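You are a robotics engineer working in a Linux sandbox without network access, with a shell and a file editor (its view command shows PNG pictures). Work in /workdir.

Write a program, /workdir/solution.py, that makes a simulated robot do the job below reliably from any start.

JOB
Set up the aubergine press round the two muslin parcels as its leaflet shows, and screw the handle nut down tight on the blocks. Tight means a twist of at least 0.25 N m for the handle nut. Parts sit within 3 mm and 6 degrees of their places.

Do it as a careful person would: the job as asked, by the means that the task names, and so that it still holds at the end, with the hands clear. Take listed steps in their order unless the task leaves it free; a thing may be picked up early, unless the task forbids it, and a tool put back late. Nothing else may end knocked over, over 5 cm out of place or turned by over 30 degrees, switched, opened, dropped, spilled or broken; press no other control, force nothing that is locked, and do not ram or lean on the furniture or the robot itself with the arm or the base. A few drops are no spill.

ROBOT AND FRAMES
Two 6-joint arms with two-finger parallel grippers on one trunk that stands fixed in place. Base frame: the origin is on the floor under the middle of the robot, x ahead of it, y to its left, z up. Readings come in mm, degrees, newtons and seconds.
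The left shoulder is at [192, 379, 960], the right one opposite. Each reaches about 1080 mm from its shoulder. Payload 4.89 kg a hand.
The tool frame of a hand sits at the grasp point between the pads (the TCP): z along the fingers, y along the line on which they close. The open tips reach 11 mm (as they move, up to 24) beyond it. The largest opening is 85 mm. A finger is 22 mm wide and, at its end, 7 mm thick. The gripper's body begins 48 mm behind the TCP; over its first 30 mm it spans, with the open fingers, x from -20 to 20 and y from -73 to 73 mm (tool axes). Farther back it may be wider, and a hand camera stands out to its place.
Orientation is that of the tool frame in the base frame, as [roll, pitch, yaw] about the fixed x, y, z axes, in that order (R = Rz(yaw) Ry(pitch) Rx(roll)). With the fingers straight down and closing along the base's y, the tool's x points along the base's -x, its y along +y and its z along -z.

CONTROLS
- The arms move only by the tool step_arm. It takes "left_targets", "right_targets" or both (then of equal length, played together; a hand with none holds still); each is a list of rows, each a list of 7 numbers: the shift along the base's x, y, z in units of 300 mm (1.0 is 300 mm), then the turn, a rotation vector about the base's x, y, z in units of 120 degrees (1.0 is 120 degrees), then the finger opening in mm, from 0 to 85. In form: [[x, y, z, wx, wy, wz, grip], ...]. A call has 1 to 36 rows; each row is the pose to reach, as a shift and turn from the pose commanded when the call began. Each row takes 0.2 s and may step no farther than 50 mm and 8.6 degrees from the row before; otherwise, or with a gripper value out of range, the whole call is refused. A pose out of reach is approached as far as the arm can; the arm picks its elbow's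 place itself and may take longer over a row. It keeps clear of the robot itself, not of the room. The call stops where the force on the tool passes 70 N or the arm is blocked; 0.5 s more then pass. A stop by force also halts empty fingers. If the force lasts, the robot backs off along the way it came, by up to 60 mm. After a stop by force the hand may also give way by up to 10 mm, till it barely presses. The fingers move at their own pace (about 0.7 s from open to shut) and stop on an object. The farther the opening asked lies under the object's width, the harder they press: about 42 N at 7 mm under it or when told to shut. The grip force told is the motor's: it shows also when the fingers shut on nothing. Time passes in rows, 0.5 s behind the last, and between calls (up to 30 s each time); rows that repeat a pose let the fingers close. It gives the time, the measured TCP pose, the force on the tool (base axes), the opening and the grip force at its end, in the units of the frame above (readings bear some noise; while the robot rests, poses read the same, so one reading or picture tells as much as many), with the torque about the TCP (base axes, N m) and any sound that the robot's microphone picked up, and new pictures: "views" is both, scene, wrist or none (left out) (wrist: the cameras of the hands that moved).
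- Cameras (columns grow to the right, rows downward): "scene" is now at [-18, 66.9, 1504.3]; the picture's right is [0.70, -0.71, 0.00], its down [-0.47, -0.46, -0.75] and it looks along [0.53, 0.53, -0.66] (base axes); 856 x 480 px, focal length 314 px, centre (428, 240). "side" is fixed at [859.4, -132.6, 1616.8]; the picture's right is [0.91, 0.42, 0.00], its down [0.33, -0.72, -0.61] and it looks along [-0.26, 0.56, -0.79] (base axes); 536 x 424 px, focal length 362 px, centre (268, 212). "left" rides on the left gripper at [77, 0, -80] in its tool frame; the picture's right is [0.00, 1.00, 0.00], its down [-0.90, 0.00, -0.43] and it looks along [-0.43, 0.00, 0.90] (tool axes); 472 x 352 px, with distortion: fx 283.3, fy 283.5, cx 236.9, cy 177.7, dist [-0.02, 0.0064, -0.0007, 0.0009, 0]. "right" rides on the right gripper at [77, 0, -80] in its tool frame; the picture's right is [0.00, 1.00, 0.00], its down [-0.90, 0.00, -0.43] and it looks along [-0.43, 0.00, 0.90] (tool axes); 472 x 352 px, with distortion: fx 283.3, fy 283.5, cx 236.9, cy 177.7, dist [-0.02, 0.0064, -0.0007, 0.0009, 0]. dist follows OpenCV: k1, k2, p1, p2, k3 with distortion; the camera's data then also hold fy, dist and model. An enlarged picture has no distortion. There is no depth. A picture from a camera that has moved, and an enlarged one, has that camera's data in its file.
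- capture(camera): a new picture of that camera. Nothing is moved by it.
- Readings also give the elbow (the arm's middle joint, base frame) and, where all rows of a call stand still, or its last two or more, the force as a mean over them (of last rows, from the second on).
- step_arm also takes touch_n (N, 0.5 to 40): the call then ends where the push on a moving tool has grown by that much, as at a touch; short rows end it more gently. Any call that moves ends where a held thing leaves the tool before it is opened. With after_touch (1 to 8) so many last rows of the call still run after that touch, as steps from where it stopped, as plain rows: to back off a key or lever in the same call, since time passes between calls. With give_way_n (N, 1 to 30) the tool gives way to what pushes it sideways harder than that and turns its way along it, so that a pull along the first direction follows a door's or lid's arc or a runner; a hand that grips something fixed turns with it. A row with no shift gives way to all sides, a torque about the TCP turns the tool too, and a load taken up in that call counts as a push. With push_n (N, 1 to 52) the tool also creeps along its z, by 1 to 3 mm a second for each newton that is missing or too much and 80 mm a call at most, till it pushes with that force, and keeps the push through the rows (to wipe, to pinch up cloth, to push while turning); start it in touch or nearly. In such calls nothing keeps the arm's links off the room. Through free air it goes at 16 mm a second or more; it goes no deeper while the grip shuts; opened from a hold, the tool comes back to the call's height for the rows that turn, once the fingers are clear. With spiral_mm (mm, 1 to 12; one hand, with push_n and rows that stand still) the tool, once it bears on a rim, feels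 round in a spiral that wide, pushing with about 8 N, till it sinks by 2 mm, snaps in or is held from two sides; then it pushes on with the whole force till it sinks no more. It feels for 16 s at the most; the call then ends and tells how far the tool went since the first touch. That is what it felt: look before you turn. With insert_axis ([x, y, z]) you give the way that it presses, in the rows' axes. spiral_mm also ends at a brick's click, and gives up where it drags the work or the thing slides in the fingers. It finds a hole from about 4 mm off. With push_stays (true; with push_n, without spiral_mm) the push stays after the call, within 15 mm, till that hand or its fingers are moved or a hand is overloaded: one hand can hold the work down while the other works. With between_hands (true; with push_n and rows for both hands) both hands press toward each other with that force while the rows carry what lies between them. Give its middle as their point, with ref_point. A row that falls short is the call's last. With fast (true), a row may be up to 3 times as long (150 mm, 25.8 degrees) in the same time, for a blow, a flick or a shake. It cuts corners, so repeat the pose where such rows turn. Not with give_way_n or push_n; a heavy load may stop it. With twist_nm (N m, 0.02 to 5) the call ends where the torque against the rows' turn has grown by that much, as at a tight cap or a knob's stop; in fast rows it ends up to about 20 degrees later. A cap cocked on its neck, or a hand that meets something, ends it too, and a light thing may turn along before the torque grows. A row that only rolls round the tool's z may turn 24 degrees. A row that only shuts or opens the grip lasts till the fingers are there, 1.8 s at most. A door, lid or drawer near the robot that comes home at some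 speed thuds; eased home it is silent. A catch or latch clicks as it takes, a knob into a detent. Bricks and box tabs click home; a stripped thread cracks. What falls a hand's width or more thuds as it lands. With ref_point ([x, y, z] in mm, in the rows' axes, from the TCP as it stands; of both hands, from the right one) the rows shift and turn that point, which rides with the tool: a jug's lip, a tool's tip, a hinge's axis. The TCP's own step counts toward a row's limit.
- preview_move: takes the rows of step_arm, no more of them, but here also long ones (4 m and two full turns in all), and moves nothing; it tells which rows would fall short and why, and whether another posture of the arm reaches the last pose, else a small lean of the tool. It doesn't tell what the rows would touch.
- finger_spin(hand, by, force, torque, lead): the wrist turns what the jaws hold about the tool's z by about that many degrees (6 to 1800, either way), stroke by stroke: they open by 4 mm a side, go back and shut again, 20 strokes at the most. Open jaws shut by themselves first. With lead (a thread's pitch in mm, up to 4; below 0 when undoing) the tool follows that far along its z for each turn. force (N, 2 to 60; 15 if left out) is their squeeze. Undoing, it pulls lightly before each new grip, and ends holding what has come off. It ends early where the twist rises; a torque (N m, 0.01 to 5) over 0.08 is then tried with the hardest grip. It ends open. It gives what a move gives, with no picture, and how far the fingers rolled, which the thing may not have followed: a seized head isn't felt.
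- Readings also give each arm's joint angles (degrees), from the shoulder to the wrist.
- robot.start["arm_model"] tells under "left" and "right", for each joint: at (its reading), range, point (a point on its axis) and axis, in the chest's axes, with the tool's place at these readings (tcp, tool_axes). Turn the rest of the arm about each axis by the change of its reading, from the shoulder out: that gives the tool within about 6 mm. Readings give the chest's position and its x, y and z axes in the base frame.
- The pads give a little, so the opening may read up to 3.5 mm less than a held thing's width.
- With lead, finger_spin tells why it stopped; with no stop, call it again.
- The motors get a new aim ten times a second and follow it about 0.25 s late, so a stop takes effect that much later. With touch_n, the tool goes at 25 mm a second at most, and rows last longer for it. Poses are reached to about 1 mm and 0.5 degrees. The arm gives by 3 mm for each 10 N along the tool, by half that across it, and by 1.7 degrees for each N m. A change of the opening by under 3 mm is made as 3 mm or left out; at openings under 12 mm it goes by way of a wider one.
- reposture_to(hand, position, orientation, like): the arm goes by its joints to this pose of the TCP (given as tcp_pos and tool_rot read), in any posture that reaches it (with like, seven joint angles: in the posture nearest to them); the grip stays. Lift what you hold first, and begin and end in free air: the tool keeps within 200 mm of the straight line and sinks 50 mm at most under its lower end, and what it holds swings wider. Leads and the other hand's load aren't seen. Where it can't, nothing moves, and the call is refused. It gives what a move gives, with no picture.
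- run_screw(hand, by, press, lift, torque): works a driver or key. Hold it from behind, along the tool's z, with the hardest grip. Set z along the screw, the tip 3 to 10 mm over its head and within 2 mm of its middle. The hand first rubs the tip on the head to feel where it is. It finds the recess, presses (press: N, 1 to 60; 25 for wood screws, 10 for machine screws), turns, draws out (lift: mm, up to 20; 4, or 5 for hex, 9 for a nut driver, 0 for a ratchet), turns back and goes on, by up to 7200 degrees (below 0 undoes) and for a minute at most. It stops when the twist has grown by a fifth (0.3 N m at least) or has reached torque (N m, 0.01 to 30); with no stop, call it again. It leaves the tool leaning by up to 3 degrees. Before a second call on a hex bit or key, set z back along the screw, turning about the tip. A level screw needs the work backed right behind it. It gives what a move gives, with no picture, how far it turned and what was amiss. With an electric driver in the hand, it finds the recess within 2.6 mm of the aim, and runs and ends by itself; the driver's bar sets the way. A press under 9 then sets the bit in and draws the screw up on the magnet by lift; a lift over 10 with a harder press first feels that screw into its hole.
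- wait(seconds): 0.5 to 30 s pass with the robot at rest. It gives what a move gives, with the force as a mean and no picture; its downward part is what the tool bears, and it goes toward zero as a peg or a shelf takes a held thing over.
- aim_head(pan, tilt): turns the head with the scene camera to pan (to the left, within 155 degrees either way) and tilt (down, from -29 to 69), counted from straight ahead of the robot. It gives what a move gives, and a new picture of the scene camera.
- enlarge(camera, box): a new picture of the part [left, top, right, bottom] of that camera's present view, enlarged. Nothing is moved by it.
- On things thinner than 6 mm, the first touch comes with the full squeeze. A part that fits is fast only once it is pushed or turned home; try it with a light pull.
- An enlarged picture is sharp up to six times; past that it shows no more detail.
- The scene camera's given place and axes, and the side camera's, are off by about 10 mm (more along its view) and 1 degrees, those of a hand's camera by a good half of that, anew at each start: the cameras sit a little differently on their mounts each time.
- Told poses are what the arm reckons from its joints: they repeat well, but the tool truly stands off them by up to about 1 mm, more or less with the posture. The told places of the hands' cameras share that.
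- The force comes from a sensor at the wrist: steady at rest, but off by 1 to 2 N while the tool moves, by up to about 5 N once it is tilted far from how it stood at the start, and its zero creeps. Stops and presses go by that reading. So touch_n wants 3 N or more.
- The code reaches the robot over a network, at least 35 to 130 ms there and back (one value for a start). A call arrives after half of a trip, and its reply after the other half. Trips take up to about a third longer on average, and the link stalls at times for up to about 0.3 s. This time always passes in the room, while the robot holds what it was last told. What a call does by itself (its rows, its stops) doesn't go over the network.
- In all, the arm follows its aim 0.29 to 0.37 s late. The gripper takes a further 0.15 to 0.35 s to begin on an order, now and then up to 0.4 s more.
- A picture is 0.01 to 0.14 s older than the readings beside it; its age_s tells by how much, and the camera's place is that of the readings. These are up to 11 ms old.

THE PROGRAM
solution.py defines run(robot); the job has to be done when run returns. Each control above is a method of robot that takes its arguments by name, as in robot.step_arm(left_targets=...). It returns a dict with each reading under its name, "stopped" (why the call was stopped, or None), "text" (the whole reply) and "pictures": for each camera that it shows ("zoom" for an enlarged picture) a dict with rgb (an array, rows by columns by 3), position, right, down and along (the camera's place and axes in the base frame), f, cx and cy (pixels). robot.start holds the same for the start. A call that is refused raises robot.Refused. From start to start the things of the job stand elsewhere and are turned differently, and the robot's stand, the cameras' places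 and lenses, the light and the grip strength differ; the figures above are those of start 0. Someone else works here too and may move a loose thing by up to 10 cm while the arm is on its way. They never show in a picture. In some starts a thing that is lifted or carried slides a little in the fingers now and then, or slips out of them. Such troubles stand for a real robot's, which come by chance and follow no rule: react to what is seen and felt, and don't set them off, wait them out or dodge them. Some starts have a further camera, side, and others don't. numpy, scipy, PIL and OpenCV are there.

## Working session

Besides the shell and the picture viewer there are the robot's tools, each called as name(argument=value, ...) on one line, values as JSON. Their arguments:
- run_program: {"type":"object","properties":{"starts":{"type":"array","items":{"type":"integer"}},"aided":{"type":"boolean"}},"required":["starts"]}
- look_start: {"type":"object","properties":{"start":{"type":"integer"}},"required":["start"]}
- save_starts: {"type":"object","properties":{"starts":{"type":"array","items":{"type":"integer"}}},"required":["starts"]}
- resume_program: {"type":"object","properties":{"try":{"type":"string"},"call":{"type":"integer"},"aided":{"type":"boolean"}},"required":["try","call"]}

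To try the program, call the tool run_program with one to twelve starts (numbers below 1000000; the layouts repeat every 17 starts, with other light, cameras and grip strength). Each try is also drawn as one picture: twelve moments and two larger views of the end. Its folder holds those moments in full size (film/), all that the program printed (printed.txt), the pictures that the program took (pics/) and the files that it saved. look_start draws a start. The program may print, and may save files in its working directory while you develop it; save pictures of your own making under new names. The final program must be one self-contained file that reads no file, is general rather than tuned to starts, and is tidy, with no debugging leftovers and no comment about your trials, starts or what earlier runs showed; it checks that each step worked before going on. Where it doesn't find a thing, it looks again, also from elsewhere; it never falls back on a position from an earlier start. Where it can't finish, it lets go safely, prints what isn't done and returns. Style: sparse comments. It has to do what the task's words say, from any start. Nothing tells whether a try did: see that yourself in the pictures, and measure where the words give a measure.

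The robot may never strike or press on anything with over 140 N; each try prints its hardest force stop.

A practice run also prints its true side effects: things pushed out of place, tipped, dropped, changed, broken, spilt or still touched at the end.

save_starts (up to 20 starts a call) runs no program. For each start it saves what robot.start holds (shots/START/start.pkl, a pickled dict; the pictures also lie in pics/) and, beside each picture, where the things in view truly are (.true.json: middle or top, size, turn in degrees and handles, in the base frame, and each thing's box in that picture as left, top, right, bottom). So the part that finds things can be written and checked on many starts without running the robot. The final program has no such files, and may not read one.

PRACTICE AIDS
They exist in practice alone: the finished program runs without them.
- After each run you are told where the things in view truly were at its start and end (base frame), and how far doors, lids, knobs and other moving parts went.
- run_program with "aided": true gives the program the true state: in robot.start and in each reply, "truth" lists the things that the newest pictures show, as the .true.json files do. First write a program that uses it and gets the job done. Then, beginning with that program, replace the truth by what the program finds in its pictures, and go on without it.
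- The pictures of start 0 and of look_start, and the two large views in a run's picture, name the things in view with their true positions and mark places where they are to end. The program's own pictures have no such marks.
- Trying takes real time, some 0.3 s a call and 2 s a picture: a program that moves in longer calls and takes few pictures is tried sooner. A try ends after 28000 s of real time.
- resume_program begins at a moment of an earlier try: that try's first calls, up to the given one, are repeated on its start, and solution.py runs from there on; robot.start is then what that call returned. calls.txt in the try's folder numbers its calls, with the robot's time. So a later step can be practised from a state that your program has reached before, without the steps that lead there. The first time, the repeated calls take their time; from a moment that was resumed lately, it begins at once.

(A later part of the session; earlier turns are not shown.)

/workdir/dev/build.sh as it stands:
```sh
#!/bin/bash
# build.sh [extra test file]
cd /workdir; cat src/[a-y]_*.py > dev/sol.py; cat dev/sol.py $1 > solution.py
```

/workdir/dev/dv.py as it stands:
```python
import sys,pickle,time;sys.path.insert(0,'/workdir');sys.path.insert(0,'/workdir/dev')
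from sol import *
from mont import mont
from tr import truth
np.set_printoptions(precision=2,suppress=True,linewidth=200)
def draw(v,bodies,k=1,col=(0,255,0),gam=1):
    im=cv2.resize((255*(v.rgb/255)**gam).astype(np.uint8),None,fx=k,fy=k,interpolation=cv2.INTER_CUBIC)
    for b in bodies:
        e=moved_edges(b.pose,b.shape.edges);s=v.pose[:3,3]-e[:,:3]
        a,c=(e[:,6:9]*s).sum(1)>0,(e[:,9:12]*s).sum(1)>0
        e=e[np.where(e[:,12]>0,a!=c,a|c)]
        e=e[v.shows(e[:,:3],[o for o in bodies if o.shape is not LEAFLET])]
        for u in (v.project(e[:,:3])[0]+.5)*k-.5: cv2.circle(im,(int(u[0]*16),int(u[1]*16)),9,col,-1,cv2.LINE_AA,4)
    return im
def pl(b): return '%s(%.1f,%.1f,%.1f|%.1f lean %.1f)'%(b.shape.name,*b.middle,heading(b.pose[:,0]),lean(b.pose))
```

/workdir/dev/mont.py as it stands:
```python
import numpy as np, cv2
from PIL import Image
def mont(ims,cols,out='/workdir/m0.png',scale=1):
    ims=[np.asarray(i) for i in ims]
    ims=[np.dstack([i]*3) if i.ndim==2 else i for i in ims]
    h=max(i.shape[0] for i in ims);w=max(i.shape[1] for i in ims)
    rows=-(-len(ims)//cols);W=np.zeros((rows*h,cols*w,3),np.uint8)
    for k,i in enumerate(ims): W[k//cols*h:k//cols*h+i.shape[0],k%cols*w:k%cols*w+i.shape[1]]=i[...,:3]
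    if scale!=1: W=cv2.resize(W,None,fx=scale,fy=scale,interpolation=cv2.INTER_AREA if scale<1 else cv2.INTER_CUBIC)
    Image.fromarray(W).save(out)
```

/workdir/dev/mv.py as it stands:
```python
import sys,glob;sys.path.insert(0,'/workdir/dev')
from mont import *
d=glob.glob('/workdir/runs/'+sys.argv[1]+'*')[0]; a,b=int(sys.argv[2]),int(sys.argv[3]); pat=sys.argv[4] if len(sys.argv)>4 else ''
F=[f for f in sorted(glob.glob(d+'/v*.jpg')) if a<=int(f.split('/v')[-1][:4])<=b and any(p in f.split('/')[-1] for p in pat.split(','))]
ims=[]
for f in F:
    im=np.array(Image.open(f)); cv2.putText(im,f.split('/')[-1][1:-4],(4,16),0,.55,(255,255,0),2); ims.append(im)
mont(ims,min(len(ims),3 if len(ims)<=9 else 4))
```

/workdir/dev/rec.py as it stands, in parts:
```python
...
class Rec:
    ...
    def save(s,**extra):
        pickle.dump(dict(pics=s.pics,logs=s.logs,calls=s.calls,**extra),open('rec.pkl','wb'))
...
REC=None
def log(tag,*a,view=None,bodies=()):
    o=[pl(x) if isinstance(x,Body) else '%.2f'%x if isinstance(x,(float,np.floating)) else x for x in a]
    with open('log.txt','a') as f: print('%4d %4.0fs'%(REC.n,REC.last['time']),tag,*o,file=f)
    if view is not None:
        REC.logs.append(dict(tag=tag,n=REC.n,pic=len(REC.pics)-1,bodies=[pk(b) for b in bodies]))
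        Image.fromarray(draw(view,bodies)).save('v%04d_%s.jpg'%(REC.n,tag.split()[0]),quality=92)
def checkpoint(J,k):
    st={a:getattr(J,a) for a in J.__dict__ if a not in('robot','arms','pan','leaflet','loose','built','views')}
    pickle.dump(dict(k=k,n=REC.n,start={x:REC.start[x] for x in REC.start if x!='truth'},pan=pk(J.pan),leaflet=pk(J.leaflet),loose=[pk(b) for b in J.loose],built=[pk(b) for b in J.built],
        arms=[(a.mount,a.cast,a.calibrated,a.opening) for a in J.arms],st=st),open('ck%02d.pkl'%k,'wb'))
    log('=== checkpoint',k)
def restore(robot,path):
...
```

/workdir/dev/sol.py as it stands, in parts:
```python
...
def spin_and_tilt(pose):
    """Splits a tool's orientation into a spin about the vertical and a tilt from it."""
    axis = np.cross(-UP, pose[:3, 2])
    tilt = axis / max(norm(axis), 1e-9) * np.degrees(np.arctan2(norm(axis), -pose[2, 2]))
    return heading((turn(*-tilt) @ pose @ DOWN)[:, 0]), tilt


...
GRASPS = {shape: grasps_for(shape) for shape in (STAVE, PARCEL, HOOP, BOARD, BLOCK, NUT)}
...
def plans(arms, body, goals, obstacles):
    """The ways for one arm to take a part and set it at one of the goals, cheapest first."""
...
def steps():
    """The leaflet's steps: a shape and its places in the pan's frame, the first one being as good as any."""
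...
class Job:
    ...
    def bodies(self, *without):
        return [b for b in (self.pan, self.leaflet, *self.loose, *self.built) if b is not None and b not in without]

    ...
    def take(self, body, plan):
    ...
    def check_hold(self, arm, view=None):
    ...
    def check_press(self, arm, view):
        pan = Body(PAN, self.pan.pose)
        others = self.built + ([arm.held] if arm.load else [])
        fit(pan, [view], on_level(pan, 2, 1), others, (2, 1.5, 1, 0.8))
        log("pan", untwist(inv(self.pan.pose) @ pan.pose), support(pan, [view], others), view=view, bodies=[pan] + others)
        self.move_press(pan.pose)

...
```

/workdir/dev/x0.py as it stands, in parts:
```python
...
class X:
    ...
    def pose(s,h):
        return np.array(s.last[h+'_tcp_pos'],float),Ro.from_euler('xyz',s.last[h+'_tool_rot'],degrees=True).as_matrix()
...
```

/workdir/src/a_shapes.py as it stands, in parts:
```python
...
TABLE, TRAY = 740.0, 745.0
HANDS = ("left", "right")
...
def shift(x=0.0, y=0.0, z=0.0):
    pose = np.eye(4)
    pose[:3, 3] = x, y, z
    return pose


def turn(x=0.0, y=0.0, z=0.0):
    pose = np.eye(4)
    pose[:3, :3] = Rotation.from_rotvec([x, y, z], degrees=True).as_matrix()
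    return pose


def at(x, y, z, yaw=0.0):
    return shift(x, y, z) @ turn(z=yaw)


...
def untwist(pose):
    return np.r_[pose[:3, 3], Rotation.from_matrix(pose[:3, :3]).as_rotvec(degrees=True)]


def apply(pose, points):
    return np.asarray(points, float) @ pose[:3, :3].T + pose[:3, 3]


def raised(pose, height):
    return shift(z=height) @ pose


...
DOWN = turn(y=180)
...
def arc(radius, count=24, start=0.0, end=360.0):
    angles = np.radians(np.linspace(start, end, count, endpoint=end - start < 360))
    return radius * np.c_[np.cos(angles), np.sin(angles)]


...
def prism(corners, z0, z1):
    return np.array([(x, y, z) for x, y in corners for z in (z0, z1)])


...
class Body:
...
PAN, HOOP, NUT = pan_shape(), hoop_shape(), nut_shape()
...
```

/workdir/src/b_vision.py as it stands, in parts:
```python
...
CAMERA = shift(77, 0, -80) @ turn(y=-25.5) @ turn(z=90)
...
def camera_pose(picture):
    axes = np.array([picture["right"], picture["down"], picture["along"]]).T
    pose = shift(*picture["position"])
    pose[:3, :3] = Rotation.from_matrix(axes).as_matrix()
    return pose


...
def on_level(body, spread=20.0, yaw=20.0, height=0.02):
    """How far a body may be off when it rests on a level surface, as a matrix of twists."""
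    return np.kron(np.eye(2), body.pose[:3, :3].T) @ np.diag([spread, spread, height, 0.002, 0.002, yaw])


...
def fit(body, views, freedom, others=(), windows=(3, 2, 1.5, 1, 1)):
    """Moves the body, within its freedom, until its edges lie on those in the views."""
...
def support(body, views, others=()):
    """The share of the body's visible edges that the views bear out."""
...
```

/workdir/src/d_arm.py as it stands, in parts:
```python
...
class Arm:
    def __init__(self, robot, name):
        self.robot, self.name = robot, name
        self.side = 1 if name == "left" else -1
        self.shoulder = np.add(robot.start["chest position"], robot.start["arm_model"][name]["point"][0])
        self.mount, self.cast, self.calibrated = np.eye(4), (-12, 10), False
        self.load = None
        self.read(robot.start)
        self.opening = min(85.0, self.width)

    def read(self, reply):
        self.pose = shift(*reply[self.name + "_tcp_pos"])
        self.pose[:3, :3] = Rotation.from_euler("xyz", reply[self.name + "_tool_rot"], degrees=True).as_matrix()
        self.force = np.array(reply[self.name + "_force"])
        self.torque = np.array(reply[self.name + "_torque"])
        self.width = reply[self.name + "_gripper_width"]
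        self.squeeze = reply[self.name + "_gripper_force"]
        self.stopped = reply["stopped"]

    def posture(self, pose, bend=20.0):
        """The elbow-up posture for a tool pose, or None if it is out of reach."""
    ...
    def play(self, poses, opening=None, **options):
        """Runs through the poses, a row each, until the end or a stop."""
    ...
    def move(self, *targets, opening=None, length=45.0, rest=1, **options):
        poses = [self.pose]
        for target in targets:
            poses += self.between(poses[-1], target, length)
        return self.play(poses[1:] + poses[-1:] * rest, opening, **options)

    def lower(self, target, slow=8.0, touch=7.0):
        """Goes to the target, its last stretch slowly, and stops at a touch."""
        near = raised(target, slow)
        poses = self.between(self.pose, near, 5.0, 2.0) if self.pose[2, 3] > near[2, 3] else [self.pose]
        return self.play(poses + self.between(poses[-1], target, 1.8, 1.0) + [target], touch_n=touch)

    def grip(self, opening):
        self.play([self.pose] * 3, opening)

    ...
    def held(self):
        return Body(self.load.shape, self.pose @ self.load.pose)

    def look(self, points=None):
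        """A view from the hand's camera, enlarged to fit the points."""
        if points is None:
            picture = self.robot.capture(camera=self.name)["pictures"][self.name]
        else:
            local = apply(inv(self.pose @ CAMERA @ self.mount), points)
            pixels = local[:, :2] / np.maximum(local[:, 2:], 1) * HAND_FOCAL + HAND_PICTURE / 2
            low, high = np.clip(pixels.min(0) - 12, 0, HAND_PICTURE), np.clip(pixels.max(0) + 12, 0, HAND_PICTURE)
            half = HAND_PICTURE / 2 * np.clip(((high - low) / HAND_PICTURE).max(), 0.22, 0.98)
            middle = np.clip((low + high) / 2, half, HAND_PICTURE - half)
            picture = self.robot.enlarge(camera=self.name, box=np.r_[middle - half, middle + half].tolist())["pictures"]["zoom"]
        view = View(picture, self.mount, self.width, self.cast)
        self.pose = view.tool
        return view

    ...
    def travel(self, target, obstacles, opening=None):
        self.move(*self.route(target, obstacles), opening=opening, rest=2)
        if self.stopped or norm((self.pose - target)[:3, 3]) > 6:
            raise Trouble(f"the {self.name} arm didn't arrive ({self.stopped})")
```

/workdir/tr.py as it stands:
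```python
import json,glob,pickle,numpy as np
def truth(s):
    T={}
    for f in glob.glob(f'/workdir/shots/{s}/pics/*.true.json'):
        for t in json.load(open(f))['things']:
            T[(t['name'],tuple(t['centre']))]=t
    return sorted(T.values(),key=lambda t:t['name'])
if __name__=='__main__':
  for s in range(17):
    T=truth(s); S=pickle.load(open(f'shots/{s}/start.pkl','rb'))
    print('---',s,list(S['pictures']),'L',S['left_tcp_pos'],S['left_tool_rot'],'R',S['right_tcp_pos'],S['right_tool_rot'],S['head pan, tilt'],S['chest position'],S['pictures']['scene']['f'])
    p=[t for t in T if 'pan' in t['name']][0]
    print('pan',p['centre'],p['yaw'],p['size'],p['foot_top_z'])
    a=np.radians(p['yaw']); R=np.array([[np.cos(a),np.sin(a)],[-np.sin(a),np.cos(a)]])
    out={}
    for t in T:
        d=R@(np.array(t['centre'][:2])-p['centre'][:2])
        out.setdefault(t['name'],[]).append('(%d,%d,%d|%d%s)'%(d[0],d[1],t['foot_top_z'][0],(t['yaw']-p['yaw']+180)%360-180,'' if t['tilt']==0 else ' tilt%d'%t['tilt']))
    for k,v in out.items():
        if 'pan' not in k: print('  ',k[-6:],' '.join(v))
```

View /workdir/m0.png

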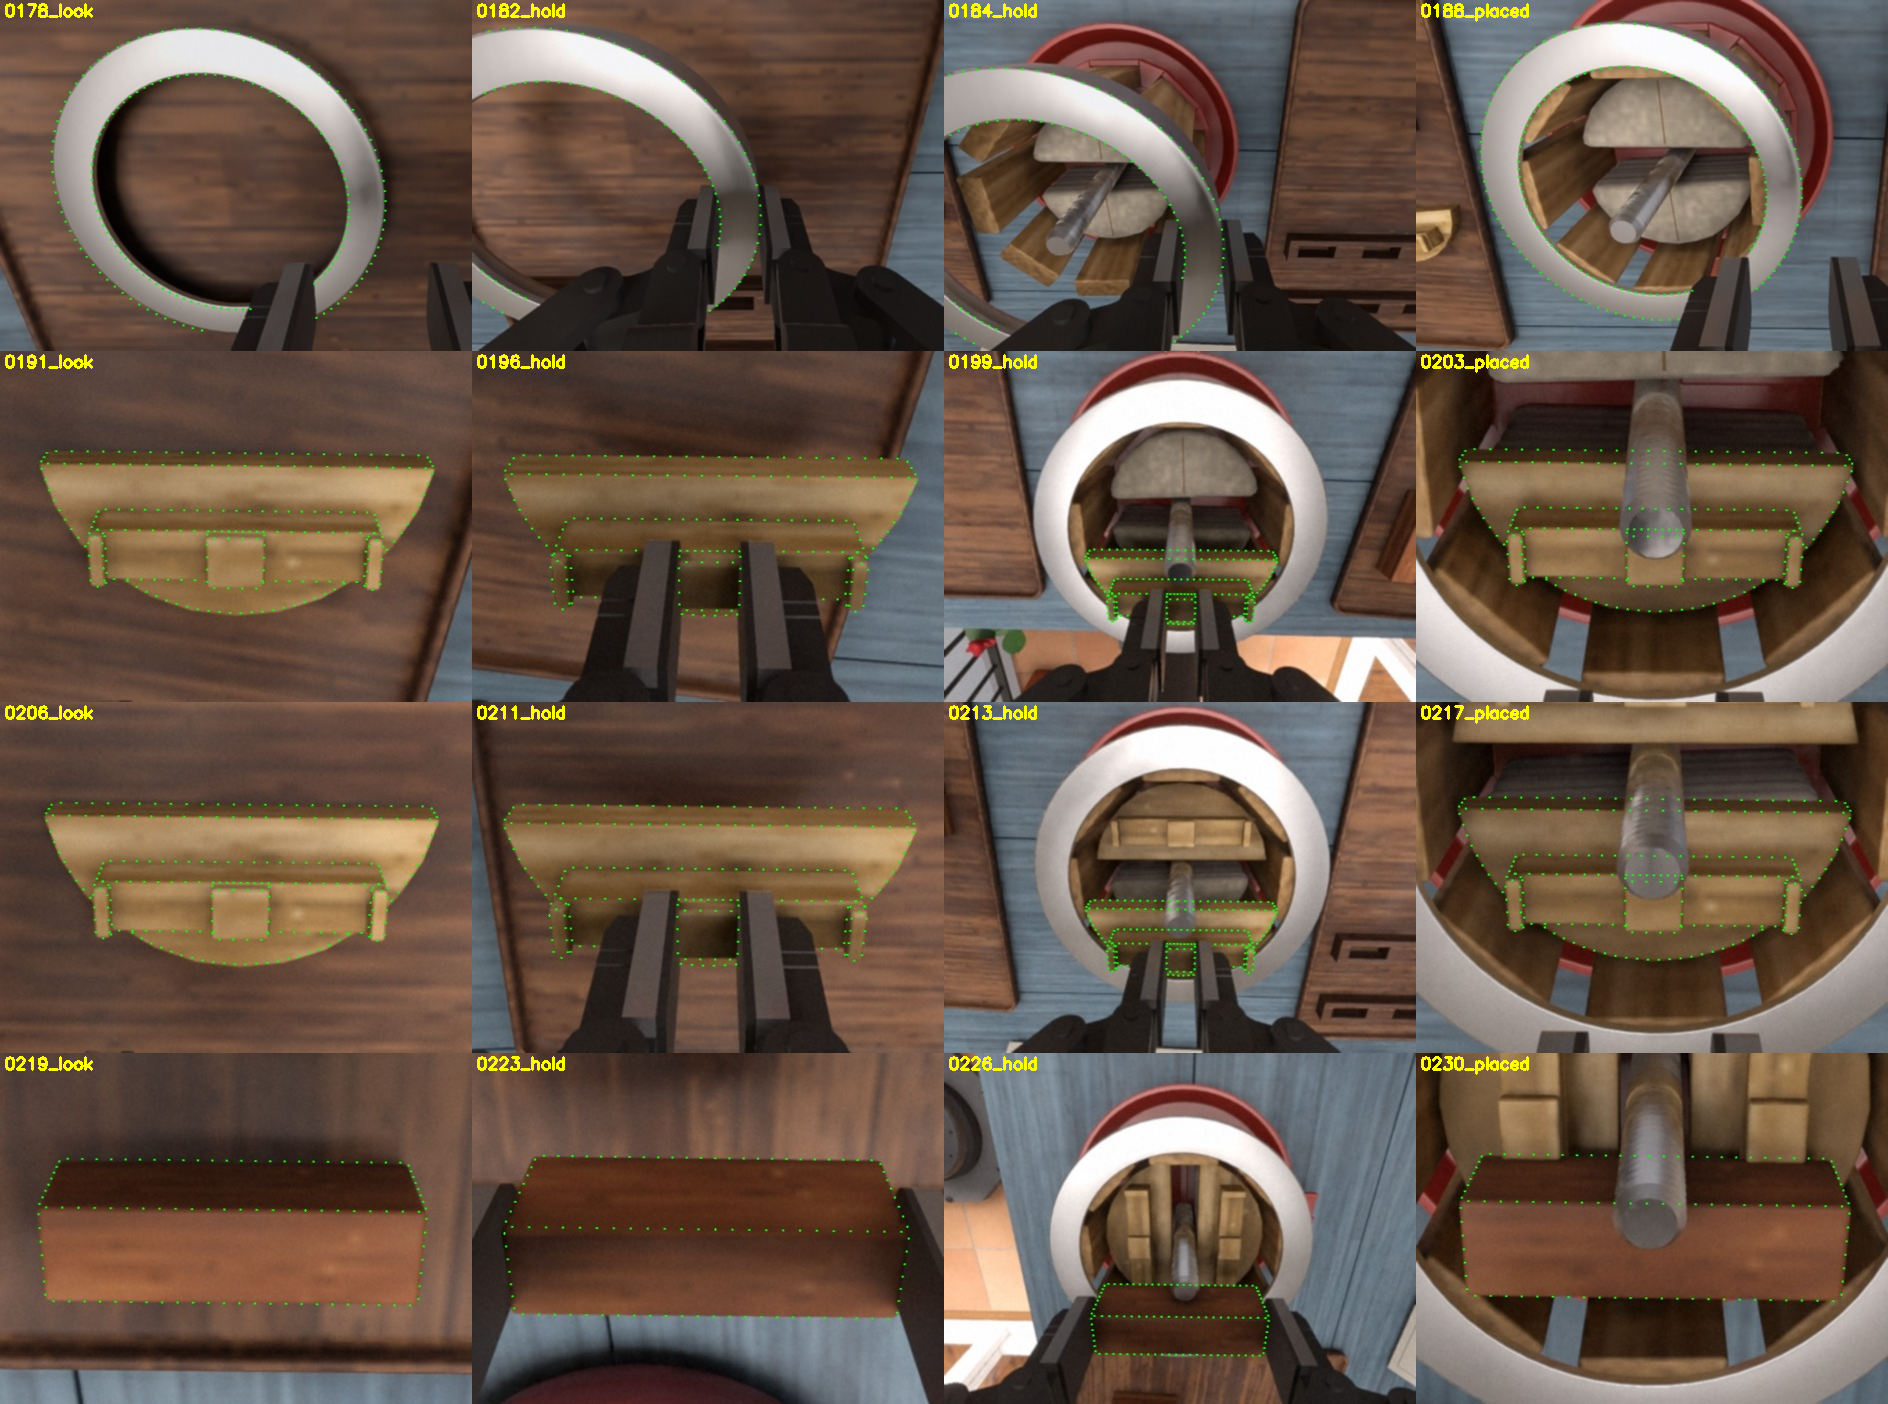

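```bash
cd /workdir/dev; cat > t8.py <<'E'
from dv import *
D=pickle.load(open(sys.argv[1],'rb'))
def P(o,h):
    p=shift(*o[h+'_tcp_pos']); p[:3,:3]=Rotation.from_euler('xyz',o[h+'_tool_rot'],degrees=True).as_matrix(); return p
aim={}; pics={p['n']:p for p in D['pics']}; last=None
for n,k,kw,o in D['calls']:
    if not aim: aim={h:P(o,h) for h in HANDS}; print(o['text']); continue
    if k=='step_arm':
        h=[h for h in HANDS if h+'_targets' in kw][0]; r=kw[h+'_targets'][-1]
        a=aim[h].copy(); a[:3,3]+=np.array(r[:3])*300; a[:3,:3]=turn(*np.array(r[3:6])*120)[:3,:3]@a[:3,:3]; aim[h]=a
        m=P(o,h); 
        if int(sys.argv[2])<=n<=int(sys.argv[3]): print(n,h[0],len(kw[h+'_targets']),'shift',(np.array(r[:3])*300).round(0),'err',(m-a)[:3,3],untwist(m@inv(a))[3:],'F',o[h+'_force'],o['stopped'] or '')
        if o['stopped']: aim[h]=m
    elif n in pics and int(sys.argv[2])<=n<=int(sys.argv[3]):
        h=pics[n]['cam']; m=camera_pose(pics[n]['pic'])@inv(CAMERA); print(n,h[0],'   picture','err',(m-aim[h])[:3,3],untwist(m@inv(aim[h]))[3:])
E
python t8.py ../runs/010_start11/rec.pkl 79 116;python t8.py ../runs/010_start11/rec.pkl 203 217 | tail -15
```

```text
time: 129.7
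left_tcp_pos: [531.4, 426.2, 1079.7]
left_tool_rot: [179.9, -0.2, -179.4]
left_force: [0.0, 0.8, -0.4]
left_mean force: [0.16, 0.62, -0.5]
left_torque: [-0.12, 0.0, 0.0]
left_gripper_width: 85.2
left_gripper_force: 0.1
left_joint angles: [-17.2, -4.6, 0.0, 103.7, 98.9, 90.1, -16.6]
left_elbow: [29.1, 402.9, 1384.1]
right_tcp_pos: [729.4, -33.1, 887.5]
right_tool_rot: [-179.6, 13.1, -88.6]
right_force: [-0.1, -0.3, -1.5]
right_mean force: [-0.05, -0.24, -1.12]
right_torque: [0.1, -0.01, -0.03]
right_gripper_width: 41.6
right_gripper_force: 0.1
right_joint angles: [16.1, 41.1, 0.0, 73.6, 118.4, 77.4, -74.9]
right_elbow: [326.0, -335.9, 1279.9]
chest position: [-0.0, 0.1, 960.1]
chest axes: [[1.0, 0.0, 0.0], [0.0, 1.0, 0.0], [0.0, 0.0, 1.0]]
head pan, tilt: [-0.3, 42.4]
79 r 14 shift [-250. -400.  191.] err [-0.22 -0.36 -0.04] [0.47 0.14 0.23] F [0.0, 0.9, -0.5] 
80 l 12 shift [ 363. -124. -158.] err [ 0.32 -0.12 -0.53] [-0.13  0.05  0.02] F [0.5, 0.2, -0.1] 
81 l    picture err [-0.82 -0.84 -0.27] [-0.07  0.04  0.02]
82 l 18 shift [  1.   1. -70.] err [-0.12  0.04  0.2 ] [-0.2   0.09  0.29] F [0.1, 0.3, 0.8] 
83 l 3 shift [0. 0. 0.] err [-0.12  0.04  0.3 ] [-0.2   0.09 -0.01] F [0.2, 0.1, 0.4] 
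84 l 5 shift [ 0.  0. 50.] err [ 0.08 -0.16 -0.1 ] [-0.2   0.09 -0.01] F [0.3, 0.1, -0.4] 
85 l    picture err [-1.11 -0.81 -0.19] [-0.12  0.14 -0.07]
86 l 12 shift [-142. -255.  -12.] err [ 0.14 -0.14 -0.25] [ 0.04  0.05 -0.07] F [0.0, 0.6, -0.4] 
87 l    picture err [-0.91 -0.62 -0.28] [ 0.02  0.07 -0.09]
88 l 16 shift [ -1.  -1. -31.] err [0.06 0.17 0.57] [-0.23 -0.2  -0.08] F [0.6, 0.2, 2.6] 
89 l 3 shift [0. 0. 0.] err [-0.04 -0.03 -0.23] [-0.23 -0.2  -0.08] F [0.6, 0.4, 0.6] 
90 l 6 shift [ 0.  0. 70.] err [-0.04 -0.33 -0.03] [-0.23 -0.2  -0.08] F [0.3, -0.1, -0.5] 
91 l    picture err [-0.96 -0.71  0.34] [-0.24 -0.22 -0.12]
92 l 9 shift [ 47. 307.  -7.] err [-0.18  0.16 -0.39] [ 0.02 -0.21 -0.02] F [0.0, 0.2, 0.3] 
93 l    picture err [-1.21 -0.48 -0.08] [-0.   -0.15 -0.11]
94 l 18 shift [  0.  -0. -70.] err [-0.25 -0.22 -0.11] [ 0.19 -0.09  0.05] F [-0.2, 0.3, 0.1] 
95 l 3 shift [0. 0. 0.] err [-0.25 -0.22 -0.11] [ 0.19 -0.09  0.05] F [-0.2, 0.5, 0.1] 
96 l 5 shift [ 0.  0. 50.] err [-0.15 -0.32  0.49] [ 0.19 -0.09  0.05] F [0.3, 0.3, -0.7] 
97 l    picture err [-1.14 -1.09  0.62] [ 0.13 -0.05  0.07]
98 l 12 shift [ -83. -324.  -14.] err [ 0.06 -0.23  0.17] [-0.16 -0.02 -0.31] F [0.1, 0.9, -0.4] 
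99 l    picture err [-0.67 -0.66  0.46] [-0.2  -0.02 -0.28]
100 l 16 shift [ -0.  -1. -31.] err [ 0.69 -0.2   2.57] [-0.15  0.05 -0.15] F [-0.9, 1.0, 5.2] 
101 l 3 shift [0. 0. 0.] err [ 0.79 -0.2   2.57] [-0.15  0.05 -0.25] F [0.4, 0.7, 0.9] 
102 l 6 shift [ 0.  0. 70.] err [ 0.49 -0.1   0.07] [-0.15  0.05 -0.25] F [0.5, 0.3, -0.9] 
103 l    picture err [-0.88 -0.55  0.3 ] [-0.15  0.1  -0.23]
104 l 8 shift [134. 129.  -5.] err [ 0.14 -0.17  0.37] [ 0.02  0.07 -0.24] F [0.1, 0.6, -0.4] 
105 l    picture err [-1.17 -0.73  0.5 ] [ 0.07  0.05 -0.29]
106 l 18 shift [  0.   0. -70.] err [ 0.03 -0.43  0.27] [ 0.27  0.05 -0.11] F [0.7, 0.8, 0.1] 
107 l 3 shift [0. 0. 0.] err [-0.07 -0.43  0.17] [ 0.27  0.15 -0.21] F [0.5, 0.6, 0.3] 
108 l 5 shift [ 0.  0. 50.] err [-0.27 -0.43 -0.13] [ 0.27  0.15 -0.11] F [0.4, 0.8, -0.7] 
109 l    picture err [-1.49 -0.66 -0.08] [ 0.33  0.16 -0.16]
110 l 22 shift [-182. -128.  -12.] err [ 0.1  -0.06 -0.16] [-0.26  0.29  0.16] F [-0.2, 0.0, -0.6] 
111 l 4 shift [ 31. -40.  -1.] err [ 0.58 -0.29  0.12] [-0.12  0.09 -0.16] F [-0.1, 0.3, -0.1] 
112 l    picture err [-0.77 -0.84  0.29] [-0.09  0.12 -0.17]
113 l 16 shift [  1.   1. -32.] err [0.42 0.03 2.51] [ 0.07 -0.15 -0.12] F [0.1, 1.1, 4.4] 
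114 l 3 shift [0. 0. 0.] err [0.42 0.03 2.51] [ 0.07 -0.15 -0.12] F [0.3, 0.4, 0.1] 
115 l 6 shift [ 0.  0. 70.] err [-0.18 -0.27  0.11] [ 0.07 -0.15 -0.12] F [0.5, -0.1, -0.7] 
116 l    picture err [-1.25 -0.64  0.02] [ 0.06 -0.12 -0.12]
203 r    picture err [-0.46 -0.62  0.34] [-0.45  0.11  0.23]
204 r 22 shift [  72. -314.  -65.] err [ 0.   -0.72  0.2 ] [0.46 0.11 0.13] F [0.1, 0.7, -0.7] 
205 r 4 shift [  6. -28.  -6.] err [-0.2  -0.48  0.07] [0.38 0.09 0.05] F [-0.2, 0.4, -0.3] 
206 r    picture err [-0.56 -0.76  0.32] [0.39 0.18 0.05]
207 r 19 shift [  0.   0. -73.] err [ 0.24 -0.79  1.79] [0.3  0.28 0.03] F [-0.2, 0.5, 0.2] stopped in row 19 (right hand): the force on the tool changed by as much as was asked; the commanded pose now lies on the row's line, as far along as the tool got
208 r 2 shift [0. 0. 1.] err [-0.1   0.    0.34] [ 0.   0.  -0.1] F [-0.3, 0.1, -0.4] 
209 r 3 shift [0. 0. 0.] err [-0.1   0.    0.34] [ 0.   0.  -0.1] F [0.0, 0.4, 0.0] 
210 r 5 shift [ 0.  0. 50.] err [-0.3   0.1  -0.06] [ 0.   0.  -0.1] F [-0.1, 0.1, -1.2] 
211 r    picture err [-0.64 -0.02  0.3 ] [ 0.04  0.07 -0.08]
212 r 14 shift [-28. 344.  52.] err [-0.18 -0.12  0.19] [ 0.13  0.07 -0.14] F [-0.1, 0.1, -0.6] 
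213 r    picture err [-0.63 -0.16  0.03] [ 0.11  0.07 -0.17]
214 r 11 shift [  0.  -0. -31.] err [0.01 0.09 2.87] [ 0.12 -0.58 -0.2 ] F [-0.9, -0.4, 4.7] 
215 r 3 shift [0. 0. 0.] err [-0.09  0.09  2.97] [ 0.12 -0.58 -0.2 ] F [-0.2, 0.2, -0.6] 
216 r 6 shift [ 0.  0. 70.] err [-0.29  0.09 -0.03] [ 0.11 -0.08 -0.2 ] F [-0.3, 0.3, -1.1] 
217 r    picture err [-0.72 -0.02  0.33] [ 0.17 -0.03 -0.25]
```

```bash
cd /workdir; python - <<'E'
d=open('src/d_arm.py').read()
d=d.replace('''        self.load = None
''','''        self.load, self.offset = None, np.zeros(3)
''')
d=d.replace('''shift(*reply[self.name + "_tcp_pos"])''','''shift(*(self.offset + reply[self.name + "_tcp_pos"]))''')
d=d.replace('''        self.pose = view.tool
''','''        self.offset += (view.tool - self.pose)[:3, 3]
        self.pose = view.tool
''')
open('src/d_arm.py','w').write(d)
E
cat > dev/x4.py <<'E'
def run(robot):
    J,k0=restore(robot,'/workdir/runs/010_start11/ck15.pkl')
    try:
        shape,places=steps()[15]
        body=[b for b in J.loose if b.shape is NUT][0]
        arm=J.arms[1]; g=GRASPS[NUT][0].pose
        goals=[J.pan.pose@p for p in places]
        goal=min(goals,key=lambda G:abs(arm.posture(G@g,1).roll+110) if arm.posture(G@g,1) else 999)
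        plan=plans([arm],body,[goal],J.bodies(body))[0]
        J.take(body,plan)
        place=inv(J.pan.pose)@goal
        if abs(arm.posture(goal@plan.grasp.pose,1).roll+110)>90: place=place@turn(z=180)
        target=lambda: J.pan.pose@place@inv(arm.load.pose)
        arm.travel(raised(target(),30),J.bodies())
        view=arm.look(apply(J.pan.pose,prism(arc(100),0,110)))
        J.check_hold(arm,view); J.check_press(arm,view)
        T=target()
        def rep(tag): log(tag,'z %.2f'%(arm.held.pose[2,3]-TABLE),(arm.pose-T)[:2,3],'roll %.0f'%arm.posture(arm.pose,1).roll,arm.force,arm.torque,arm.width,arm.squeeze,arm.stopped)
        arm.lower(raised(T,-8),slow=14,touch=5); rep('touch')
        v=arm.look(apply(arm.held.pose,NUT.corners)); log('nut',view=v,bodies=[arm.held])
        for k in range(4):
            for part in range(2):
                arm.play([arm.pose@turn(z=22.5*i) for i in range(1,5)],push_n=5,twist_nm=0.3); rep('turn')
            if k==0: print(REC.last['text'])
            z=arm.pose.copy()
            arm.grip(42); rep('open')
            arm.move(raised(arm.pose,25),rest=0)
            arm.play([arm.pose@turn(z=-22.5*i) for i in range(1,9)])
            v=arm.look(apply(arm.held.pose,NUT.corners)); b=Body(NUT,z@arm.load.pose); fit(b,[v],on_level(b,1,5,3)); log('nut',b,b.pose[2,3]-TABLE,support(b,[v]),view=v,bodies=[b])
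            arm.lower(z@turn(z=180),slow=2); arm.grip(20); rep('grip')
        checkpoint(J,16)
    finally:
        REC.save(arms={a.name:(a.mount,a.cast) for a in J.arms})
E
dev/build.sh "dev/rec.py dev/x4.py"
```

```text
(no output)
```

resume_program(try="010_start11", call=243)

```text
start 11: the program ran to its end; ended at 588 s after 49 calls; force stops 0; side effects: press nut is still touched; picture: runs/011_start11/film.png
truly, at the start (base frame, mm): red press pan middle [764.0, -6.0, 813.0], turned 91.0 degrees; basket stave middle [799.0, 355.0, 795.0], turned 18.0 degrees; basket stave middle [883.0, 205.0, 795.0], turned -26.0 degrees; basket stave middle [946.0, 174.0, 795.0], turned -123.0 degrees; basket stave middle [850.0, 160.0, 795.0], turned -90.0 degrees; basket stave middle [990.0, 262.0, 790.0], turned 128.0 degrees; basket stave middle [895.0, 303.0, 795.0], turned 112.0 degrees; basket stave middle [889.0, 243.0, 795.0], turned -4.0 degrees; basket stave middle [896.0, 136.0, 795.0], turned -67.0 degrees; steel hoop middle [738.0, 229.0, 754.0], turned -148.0 degrees; muslin parcel middle [888.0, -238.0, 771.0], turned -94.0 degrees; half board middle [831.0, -219.0, 758.0], turned -85.0 degrees; pressing block middle [720.0, -193.0, 757.0], turned -94.0 degrees; muslin parcel middle [880.0, -354.0, 771.0], turned -94.0 degrees; half board middle [810.0, -349.0, 758.0], turned -94.0 degrees; pressing block middle [716.0, -245.0, 757.0], turned -94.0 degrees
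truly, at the end (base frame, mm): red press pan middle [764.0, -6.0, 813.0], turned 91.0 degrees; basket stave middle [716.0, 31.0, 802.0], turned 47.0 degrees; basket stave middle [718.0, -46.0, 802.0], turned -43.0 degrees; basket stave middle [792.0, 33.0, 802.0], turned 136.0 degrees; basket stave middle [701.0, -8.0, 802.0], turned 91.0 degrees; basket stave middle [809.0, -5.0, 802.0], turned 92.0 degrees; basket stave middle [753.0, 46.0, 802.0], turned -179.0 degrees; basket stave middle [756.0, -60.0, 802.0], turned 2.0 degrees; basket stave middle [794.0, -44.0, 802.0], turned 46.0 degrees; steel hoop middle [754.0, -7.0, 846.0], turned -146.0 degrees; muslin parcel middle [781.0, -7.0, 792.0], turned -87.0 degrees; half board middle [728.0, -8.0, 831.0], turned 91.0 degrees; pressing block middle [756.0, -24.0, 852.0], turned 91.0 degrees; muslin parcel middle [727.0, -8.0, 792.0], turned 90.0 degrees; half board middle [782.0, -7.0, 831.0], turned -89.0 degrees; pressing block middle [756.0, 9.0, 852.0], turned -89.0 degrees
time: 536.1
left_tcp_pos: [530.6, 425.4, 1080.0]
left_tool_rot: [179.7, 0.0, -179.0]
left_force: [0.4, 0.2, 0.1]
left_torque: [-0.03, 0.05, 0.02]
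left_gripper_width: 22.0
left_gripper_force: 0.1
left_joint angles: [-17.0, -4.8, 0.0, 103.9, 99.1, 90.3, -16.0]
left_elbow: [28.1, 402.9, 1384.1]
right_tcp_pos: [754.9, -6.7, 909.9]
right_tool_rot: [-179.6, 0.4, 135.9]
right_force: [-2.4, -2.8, 3.0]
right_torque: [-0.07, -0.02, 0.03]
right_gripper_width: 30.0
right_gripper_force: 40.0
right_joint angles: [21.4, 48.3, 0.0, 55.1, 103.2, 90.5, 65.5]
right_elbow: [352.9, -298.2, 1243.1]
right joints allow a turn about the tool's z of: [110.0, -240.0]
chest position: [-0.1, -0.0, 960.1]
chest axes: [[1.0, 0.0, 0.0001], [0.0, 1.0, 0.0001], [-0.0001, -0.0001, 1.0]]
head pan, tilt: [-0.3, 42.4]
```

```bash
cd /workdir/runs/011_start11; cat log.txt | cut -c1-230; head -12 printed.txt; python ../../dev/mv.py 011 0 400
```

```text
 247  512s look handle nut(676.6,-340.1,763.3|62.8 lean 0.0) [-0.9   0.23  0.   -0.    0.   -1.11] 0.86
 248  517s down [ 0.78 -0.05 -0.17  0.   -0.1   0.12] [-0.2 -0.1  0.2] None
 249  518s grip 30.00 40.20 [-1.3  0.   0.1] [ 0.73 -0.14 -0.17  0.   -0.1   0.12]
 251  520s hold [-0.61  0.01 -0.07 -0.01  1.1  -0.21] 0.77 30.00 [-0.4  0.  -3.7] [ 0.02 -0.04 -0.01]
 254  529s hold [ 1.08  0.16  0.79  0.01 -0.63 -0.13] 0.70 30.00 [-0.2 -0.1 -3.5] [ 0.   -0.04 -0.02]
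 254  529s pan [ 0.51  0.18 -0.    0.   -0.    0.01] 0.88
 255  532s touch z 137.78 [ 0.23 -0.13] roll -115 [-0.6  0.5 -2.9] [-0.05 -0.02  0.01] 30.00 39.80 None
 256  532s nut
 257  534s turn z 134.62 [ 0.26 -0.25] roll -25 [-1.4 -3.2  0.1] [0.07 0.12 0.06] 30.00 39.30 None
 258  536s turn z 134.22 [ 0.36 -0.25] roll 65 [-2.4 -2.8  3. ] [-0.07 -0.02  0.03] 30.00 40.00 None
 259  538s open z 134.22 [ 0.36 -0.25] roll 66 [-0.1  0.6 -0.5] [-0.08 -0.01  0.  ] 42.40 0.10 None
 263  542s nut handle nut(754.4,-7.1,892.6|135.8 lean 0.9) 134.38 0.72
 265  547s grip z 134.56 [-0.17  0.04] roll -115 [-0.9 -0.3 -0.7] [-0.07 -0.06  0.01] 30.00 37.90 None
 266  548s turn z 133.66 [ 0.53 -0.06] roll -25 [-0.8 -0.9  4.7] [0.07 0.18 0.02] 30.00 37.70 None
 267  550s turn z 133.36 [ 0.73 -0.86] roll 65 [-0.6 -3.4  4.5] [ 0.14 -0.14  0.04] 30.00 37.50 None
 268  552s open z 133.36 [ 0.73 -0.96] roll 65 [-0.3  0.1 -1. ] [-0.02 -0.04  0.  ] 42.40 0.10 None
 272  556s nut handle nut(755.0,-7.5,892.4|135.8 lean 0.8) 134.11 0.74
 274  561s grip z 133.55 [ 1.3  -0.61] roll -115 [-0.1 -0.1 -0.4] [ 0.04 -0.01  0.  ] 30.00 37.10 None
 275  562s turn z 133.04 [ 0.3  -0.61] roll -25 [-3.6 -0.8  5.5] [0.07 0.27 0.03] 30.00 37.90 None
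 276  564s turn z 132.65 [ 0.5  -0.11] roll 65 [-3.3  1.2  4.7] [0.18 0.01 0.04] 30.00 36.90 None
 277  566s open z 132.65 [ 0.5  -0.11] roll 65 [ 0.1  0.  -0.5] [0.01 0.03 0.  ] 42.40 0.00 None
 281  570s nut handle nut(754.8,-7.3,891.6|136.8 lean 0.5) 133.38 0.80
 283  574s grip z 132.62 [-0.14  0.07] roll -115 [-3.5 -0.5 -0.6] [-0.05  0.01  0.01] 30.00 37.50 None
 284  576s turn z 132.32 [1.16 0.07] roll -25 [-1.7 -1.3  4.5] [-0.11 -0.21  0.05] 30.00 37.20 None
 285  578s turn z 132.12 [ 1.36 -1.53] roll 65 [-1.  -3.4  3.7] [-0.05 -0.19  0.03] 30.00 37.50 None
 286  580s open z 132.12 [ 1.36 -1.63] roll 65 [-0.6  0.3 -0.9] [-0.03 -0.1  -0.01] 42.40 0.00 None
 290  584s nut handle nut(755.2,-7.7,891.5|136.8 lean 0.3) 133.30 0.85
 292  588s grip z 132.06 [ 0.63 -1.31] roll -115 [-1.2 -0.7 -0.1] [-0.05 -0.02  0.  ] 30.00 38.00 None
 292  588s === checkpoint 16
time: 536.1
left_tcp_pos: [530.6, 425.4, 1080.0]
left_tool_rot: [179.7, 0.0, -179.0]
left_force: [0.4, 0.2, 0.1]
left_torque: [-0.03, 0.05, 0.02]
left_gripper_width: 22.0
left_gripper_force: 0.1
left_joint angles: [-17.0, -4.8, 0.0, 103.9, 99.1, 90.3, -16.0]
left_elbow: [28.1, 402.9, 1384.1]
right_tcp_pos: [754.9, -6.7, 909.9]
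right_tool_rot: [-179.6, 0.4, 135.9]
right_force: [-2.4, -2.8, 3.0]
```

View /workdir/m0.png

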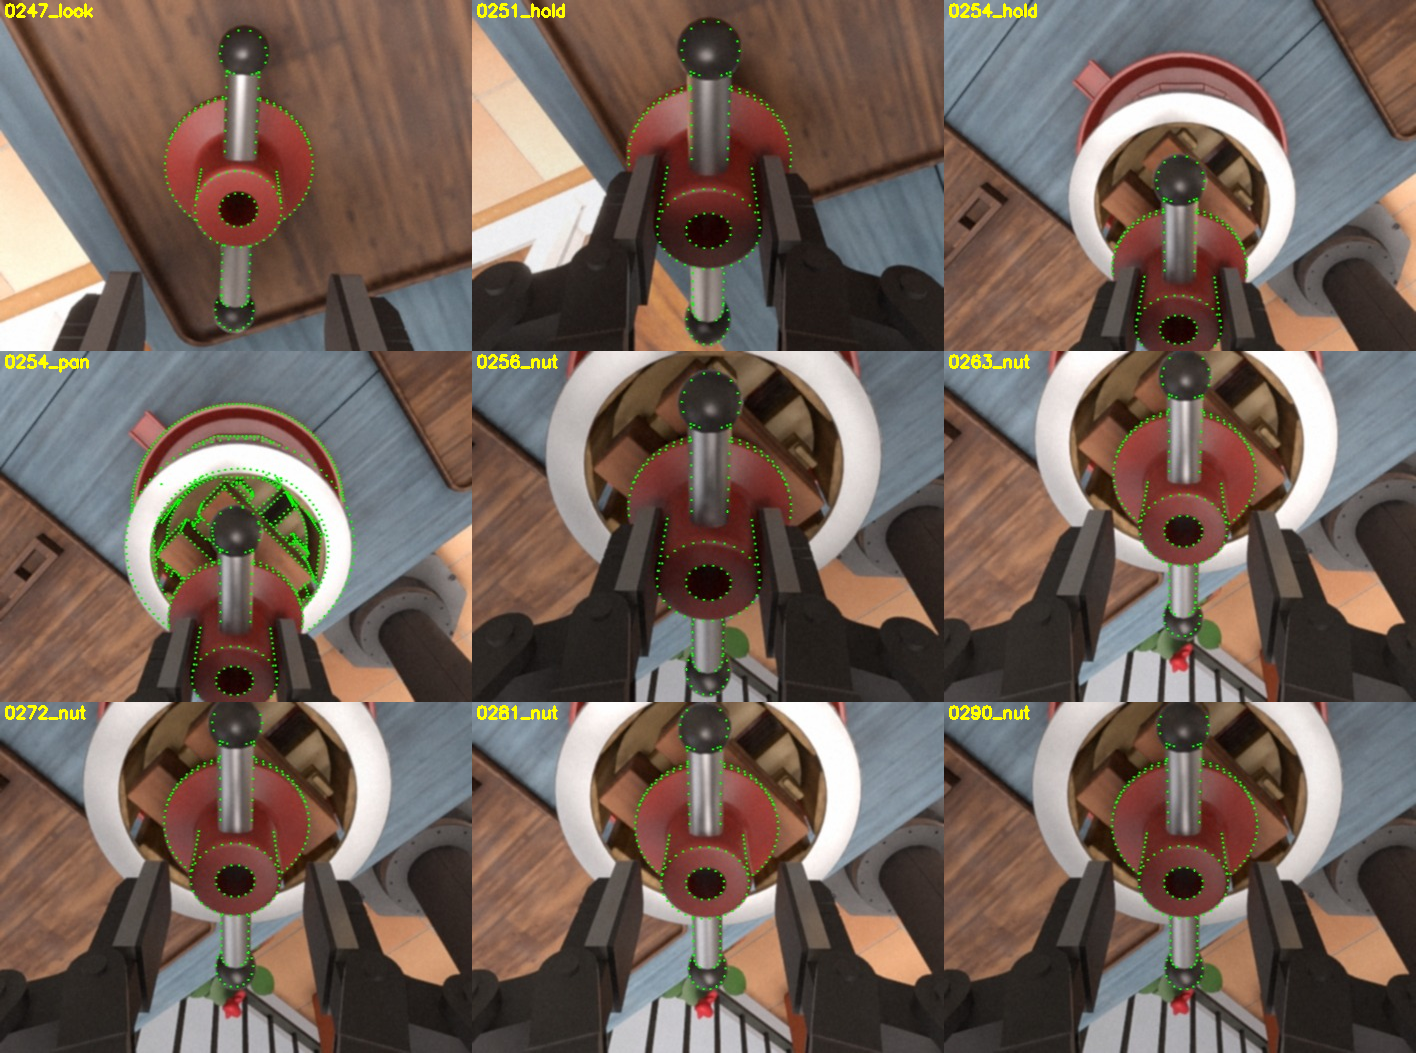

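```bash
cd /workdir; cat > dev/x5.py <<'E'
def run(robot):
    J,k0=restore(robot,'/workdir/runs/011_start11/ck16.pkl')
    try:
        arm=J.arms[1]; axis=arm.pose[:2,3].copy(); axis=np.array([754.6,-6.6])
        z0=arm.pose[2,3]-132.06
        def rep(tag): log(tag,'z %.2f'%(arm.pose[2,3]-z0),arm.pose[:2,3]-axis,'roll %.1f'%arm.posture(arm.pose,1).roll,arm.force,arm.torque,arm.width,arm.squeeze,arm.stopped)
        def up(): return at(*axis,arm.pose[2,3],spin_and_tilt(arm.pose)[0])@DOWN
        tight=False
        for k in range(16):
            p=up()
            if arm.pose[2,3]-z0>125.8:
                arm.play([p@turn(z=22.5*i) for i in range(1,9)],push_n=5,twist_nm=0.15); rep('turn')
            else:
                for j in range(6):
                    p=up()
                    arm.play([p@turn(z=5*i) for i in range(1,7)],push_n=5,twist_nm=0.15); rep('slow')
                    if arm.stopped or arm.torque[2]>.15: tight=True; break
            if tight: break
            z=up()
            arm.grip(42)
            arm.move(raised(z,25),rest=0)
            arm.play([raised(z,25)@turn(z=-22.5*i) for i in range(1,9)])
            arm.move(z@turn(z=180),length=13); arm.grip(20); rep('grip')
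        print(REC.last['text'])
        checkpoint(J,17)
        for j in range(12):
            p=arm.pose
            arm.play([p@turn(z=1.5*i) for i in (1,2,2,2)]); rep('step')
            if arm.torque[2]>.5: break
        arm.grip(42); rep('open'); arm.move(raised(arm.pose,70))
        v=arm.look(apply(J.pan.pose,prism(arc(100),0,110))); J.check_press(arm,v)
    finally:
        REC.save(arms={a.name:(a.mount,a.cast) for a in J.arms})
E
dev/build.sh "dev/rec.py dev/x5.py"
```

```text
(no output)
```

resume_program(try="011_start11", call=292)

```text
start 11: the program crashed; ended at 596 s after 6 calls; force stops 0; side effects: none; picture: runs/012_start11/film.png
truly, at the start (base frame, mm): red press pan middle [764.0, -6.0, 813.0], turned 91.0 degrees; basket stave middle [799.0, 355.0, 795.0], turned 18.0 degrees; basket stave middle [883.0, 205.0, 795.0], turned -26.0 degrees; basket stave middle [946.0, 174.0, 795.0], turned -123.0 degrees; basket stave middle [850.0, 160.0, 795.0], turned -90.0 degrees; basket stave middle [990.0, 262.0, 790.0], turned 128.0 degrees; basket stave middle [895.0, 303.0, 795.0], turned 112.0 degrees; basket stave middle [889.0, 243.0, 795.0], turned -4.0 degrees; basket stave middle [896.0, 136.0, 795.0], turned -67.0 degrees; steel hoop middle [738.0, 229.0, 754.0], turned -148.0 degrees; muslin parcel middle [888.0, -238.0, 771.0], turned -94.0 degrees; half board middle [831.0, -219.0, 758.0], turned -85.0 degrees; pressing block middle [720.0, -193.0, 757.0], turned -94.0 degrees; muslin parcel middle [880.0, -354.0, 771.0], turned -94.0 degrees; half board middle [810.0, -349.0, 758.0], turned -94.0 degrees; pressing block middle [716.0, -245.0, 757.0], turned -94.0 degrees
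truly, at the end (base frame, mm): red press pan middle [764.0, -6.0, 813.0], turned 91.0 degrees; basket stave middle [716.0, 31.0, 802.0], turned 47.0 degrees; basket stave middle [718.0, -46.0, 802.0], turned -43.0 degrees; basket stave middle [792.0, 33.0, 802.0], turned 136.0 degrees; basket stave middle [701.0, -8.0, 802.0], turned 91.0 degrees; basket stave middle [809.0, -5.0, 802.0], turned 92.0 degrees; basket stave middle [753.0, 46.0, 802.0], turned -179.0 degrees; basket stave middle [756.0, -60.0, 802.0], turned 2.0 degrees; basket stave middle [794.0, -44.0, 802.0], turned 46.0 degrees; steel hoop middle [754.0, -7.0, 846.0], turned -146.0 degrees; muslin parcel middle [781.0, -7.0, 792.0], turned -87.0 degrees; half board middle [728.0, -8.0, 831.0], turned 91.0 degrees; pressing block middle [756.0, -24.0, 852.0], turned 91.0 degrees; muslin parcel middle [727.0, -8.0, 792.0], turned 90.0 degrees; half board middle [782.0, -7.0, 831.0], turned -89.0 degrees; pressing block middle [756.0, 9.0, 852.0], turned -89.0 degrees
Traceback (most recent call last):
  File "solution.py", line 1098, in run
    arm.play([raised(z,25)@turn(z=-22.5*i) for i in range(1,9)])
    ~~~~~~~~^^^^^^^^^^^^^^^^^^^^^^^^^^^^^^^^^^^^^^^^^^^^^^^^^^^^
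  File "solution.py", line 649, in play
    self.read(self.robot.step_arm(**{self.name + "_targets": rows}, **options))
              ~~~~~~~~~~~~~~~~~~~^^^^^^^^^^^^^^^^^^^^^^^^^^^^^^^^^^^^^^^^^^^^^
  File "solution.py", line 1031, in g
    o=f(**kw)
Refused: row 1 steps farther than a row can; nothing moved
```

```bash
cd /workdir/runs/012_start11; grep -v grip log.txt | cut -c1-250; grep '~' printed.txt
```

```text
 295  593s turn z 131.06 [-0.5  0.5] roll 64.8 [-6.   1.3  3.5] [0.   0.02 0.01] 30.00 37.70 None
    ~~~~~~~~^^^^^^^^^^^^^^^^^^^^^^^^^^^^^^^^^^^^^^^^^^^^^^^^^^^^
              ~~~~~~~~~~~~~~~~~~~^^^^^^^^^^^^^^^^^^^^^^^^^^^^^^^^^^^^^^^^^^^^^
           ~~~~~~~~~~~~^^
```

```bash
cd /workdir; python - <<'E'
d=open('src/d_arm.py').read()
d=d.replace('''    def grip(self, opening):
''','''    def roll(self, angle, step=22.5, **options):
        """Turns the tool about its own axis; clockwise is positive for a hand that points down."""
        count = int(np.ceil(abs(angle) / step))
        rows = [[0, 0, 0, *self.pose[:3, 2] * angle * (k + 1) / count / 120, self.opening] for k in range(count)]
        self.read(self.robot.step_arm(**{self.name + "_targets": rows}, **options))
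        return not self.stopped

    def grip(self, opening):
''')
open('src/d_arm.py','w').write(d)
x=open('dev/x5.py').read()
x=x.replace("arm.play([p@turn(z=22.5*i) for i in range(1,9)],","arm.roll(180,").replace("arm.play([p@turn(z=5*i) for i in range(1,7)],","arm.roll(30,5,").replace("arm.play([raised(z,25)@turn(z=-22.5*i) for i in range(1,9)])","arm.roll(-180)")
open('dev/x5.py','w').write(x)
E
dev/build.sh "dev/rec.py dev/x5.py"
```

```text
(no output)
```

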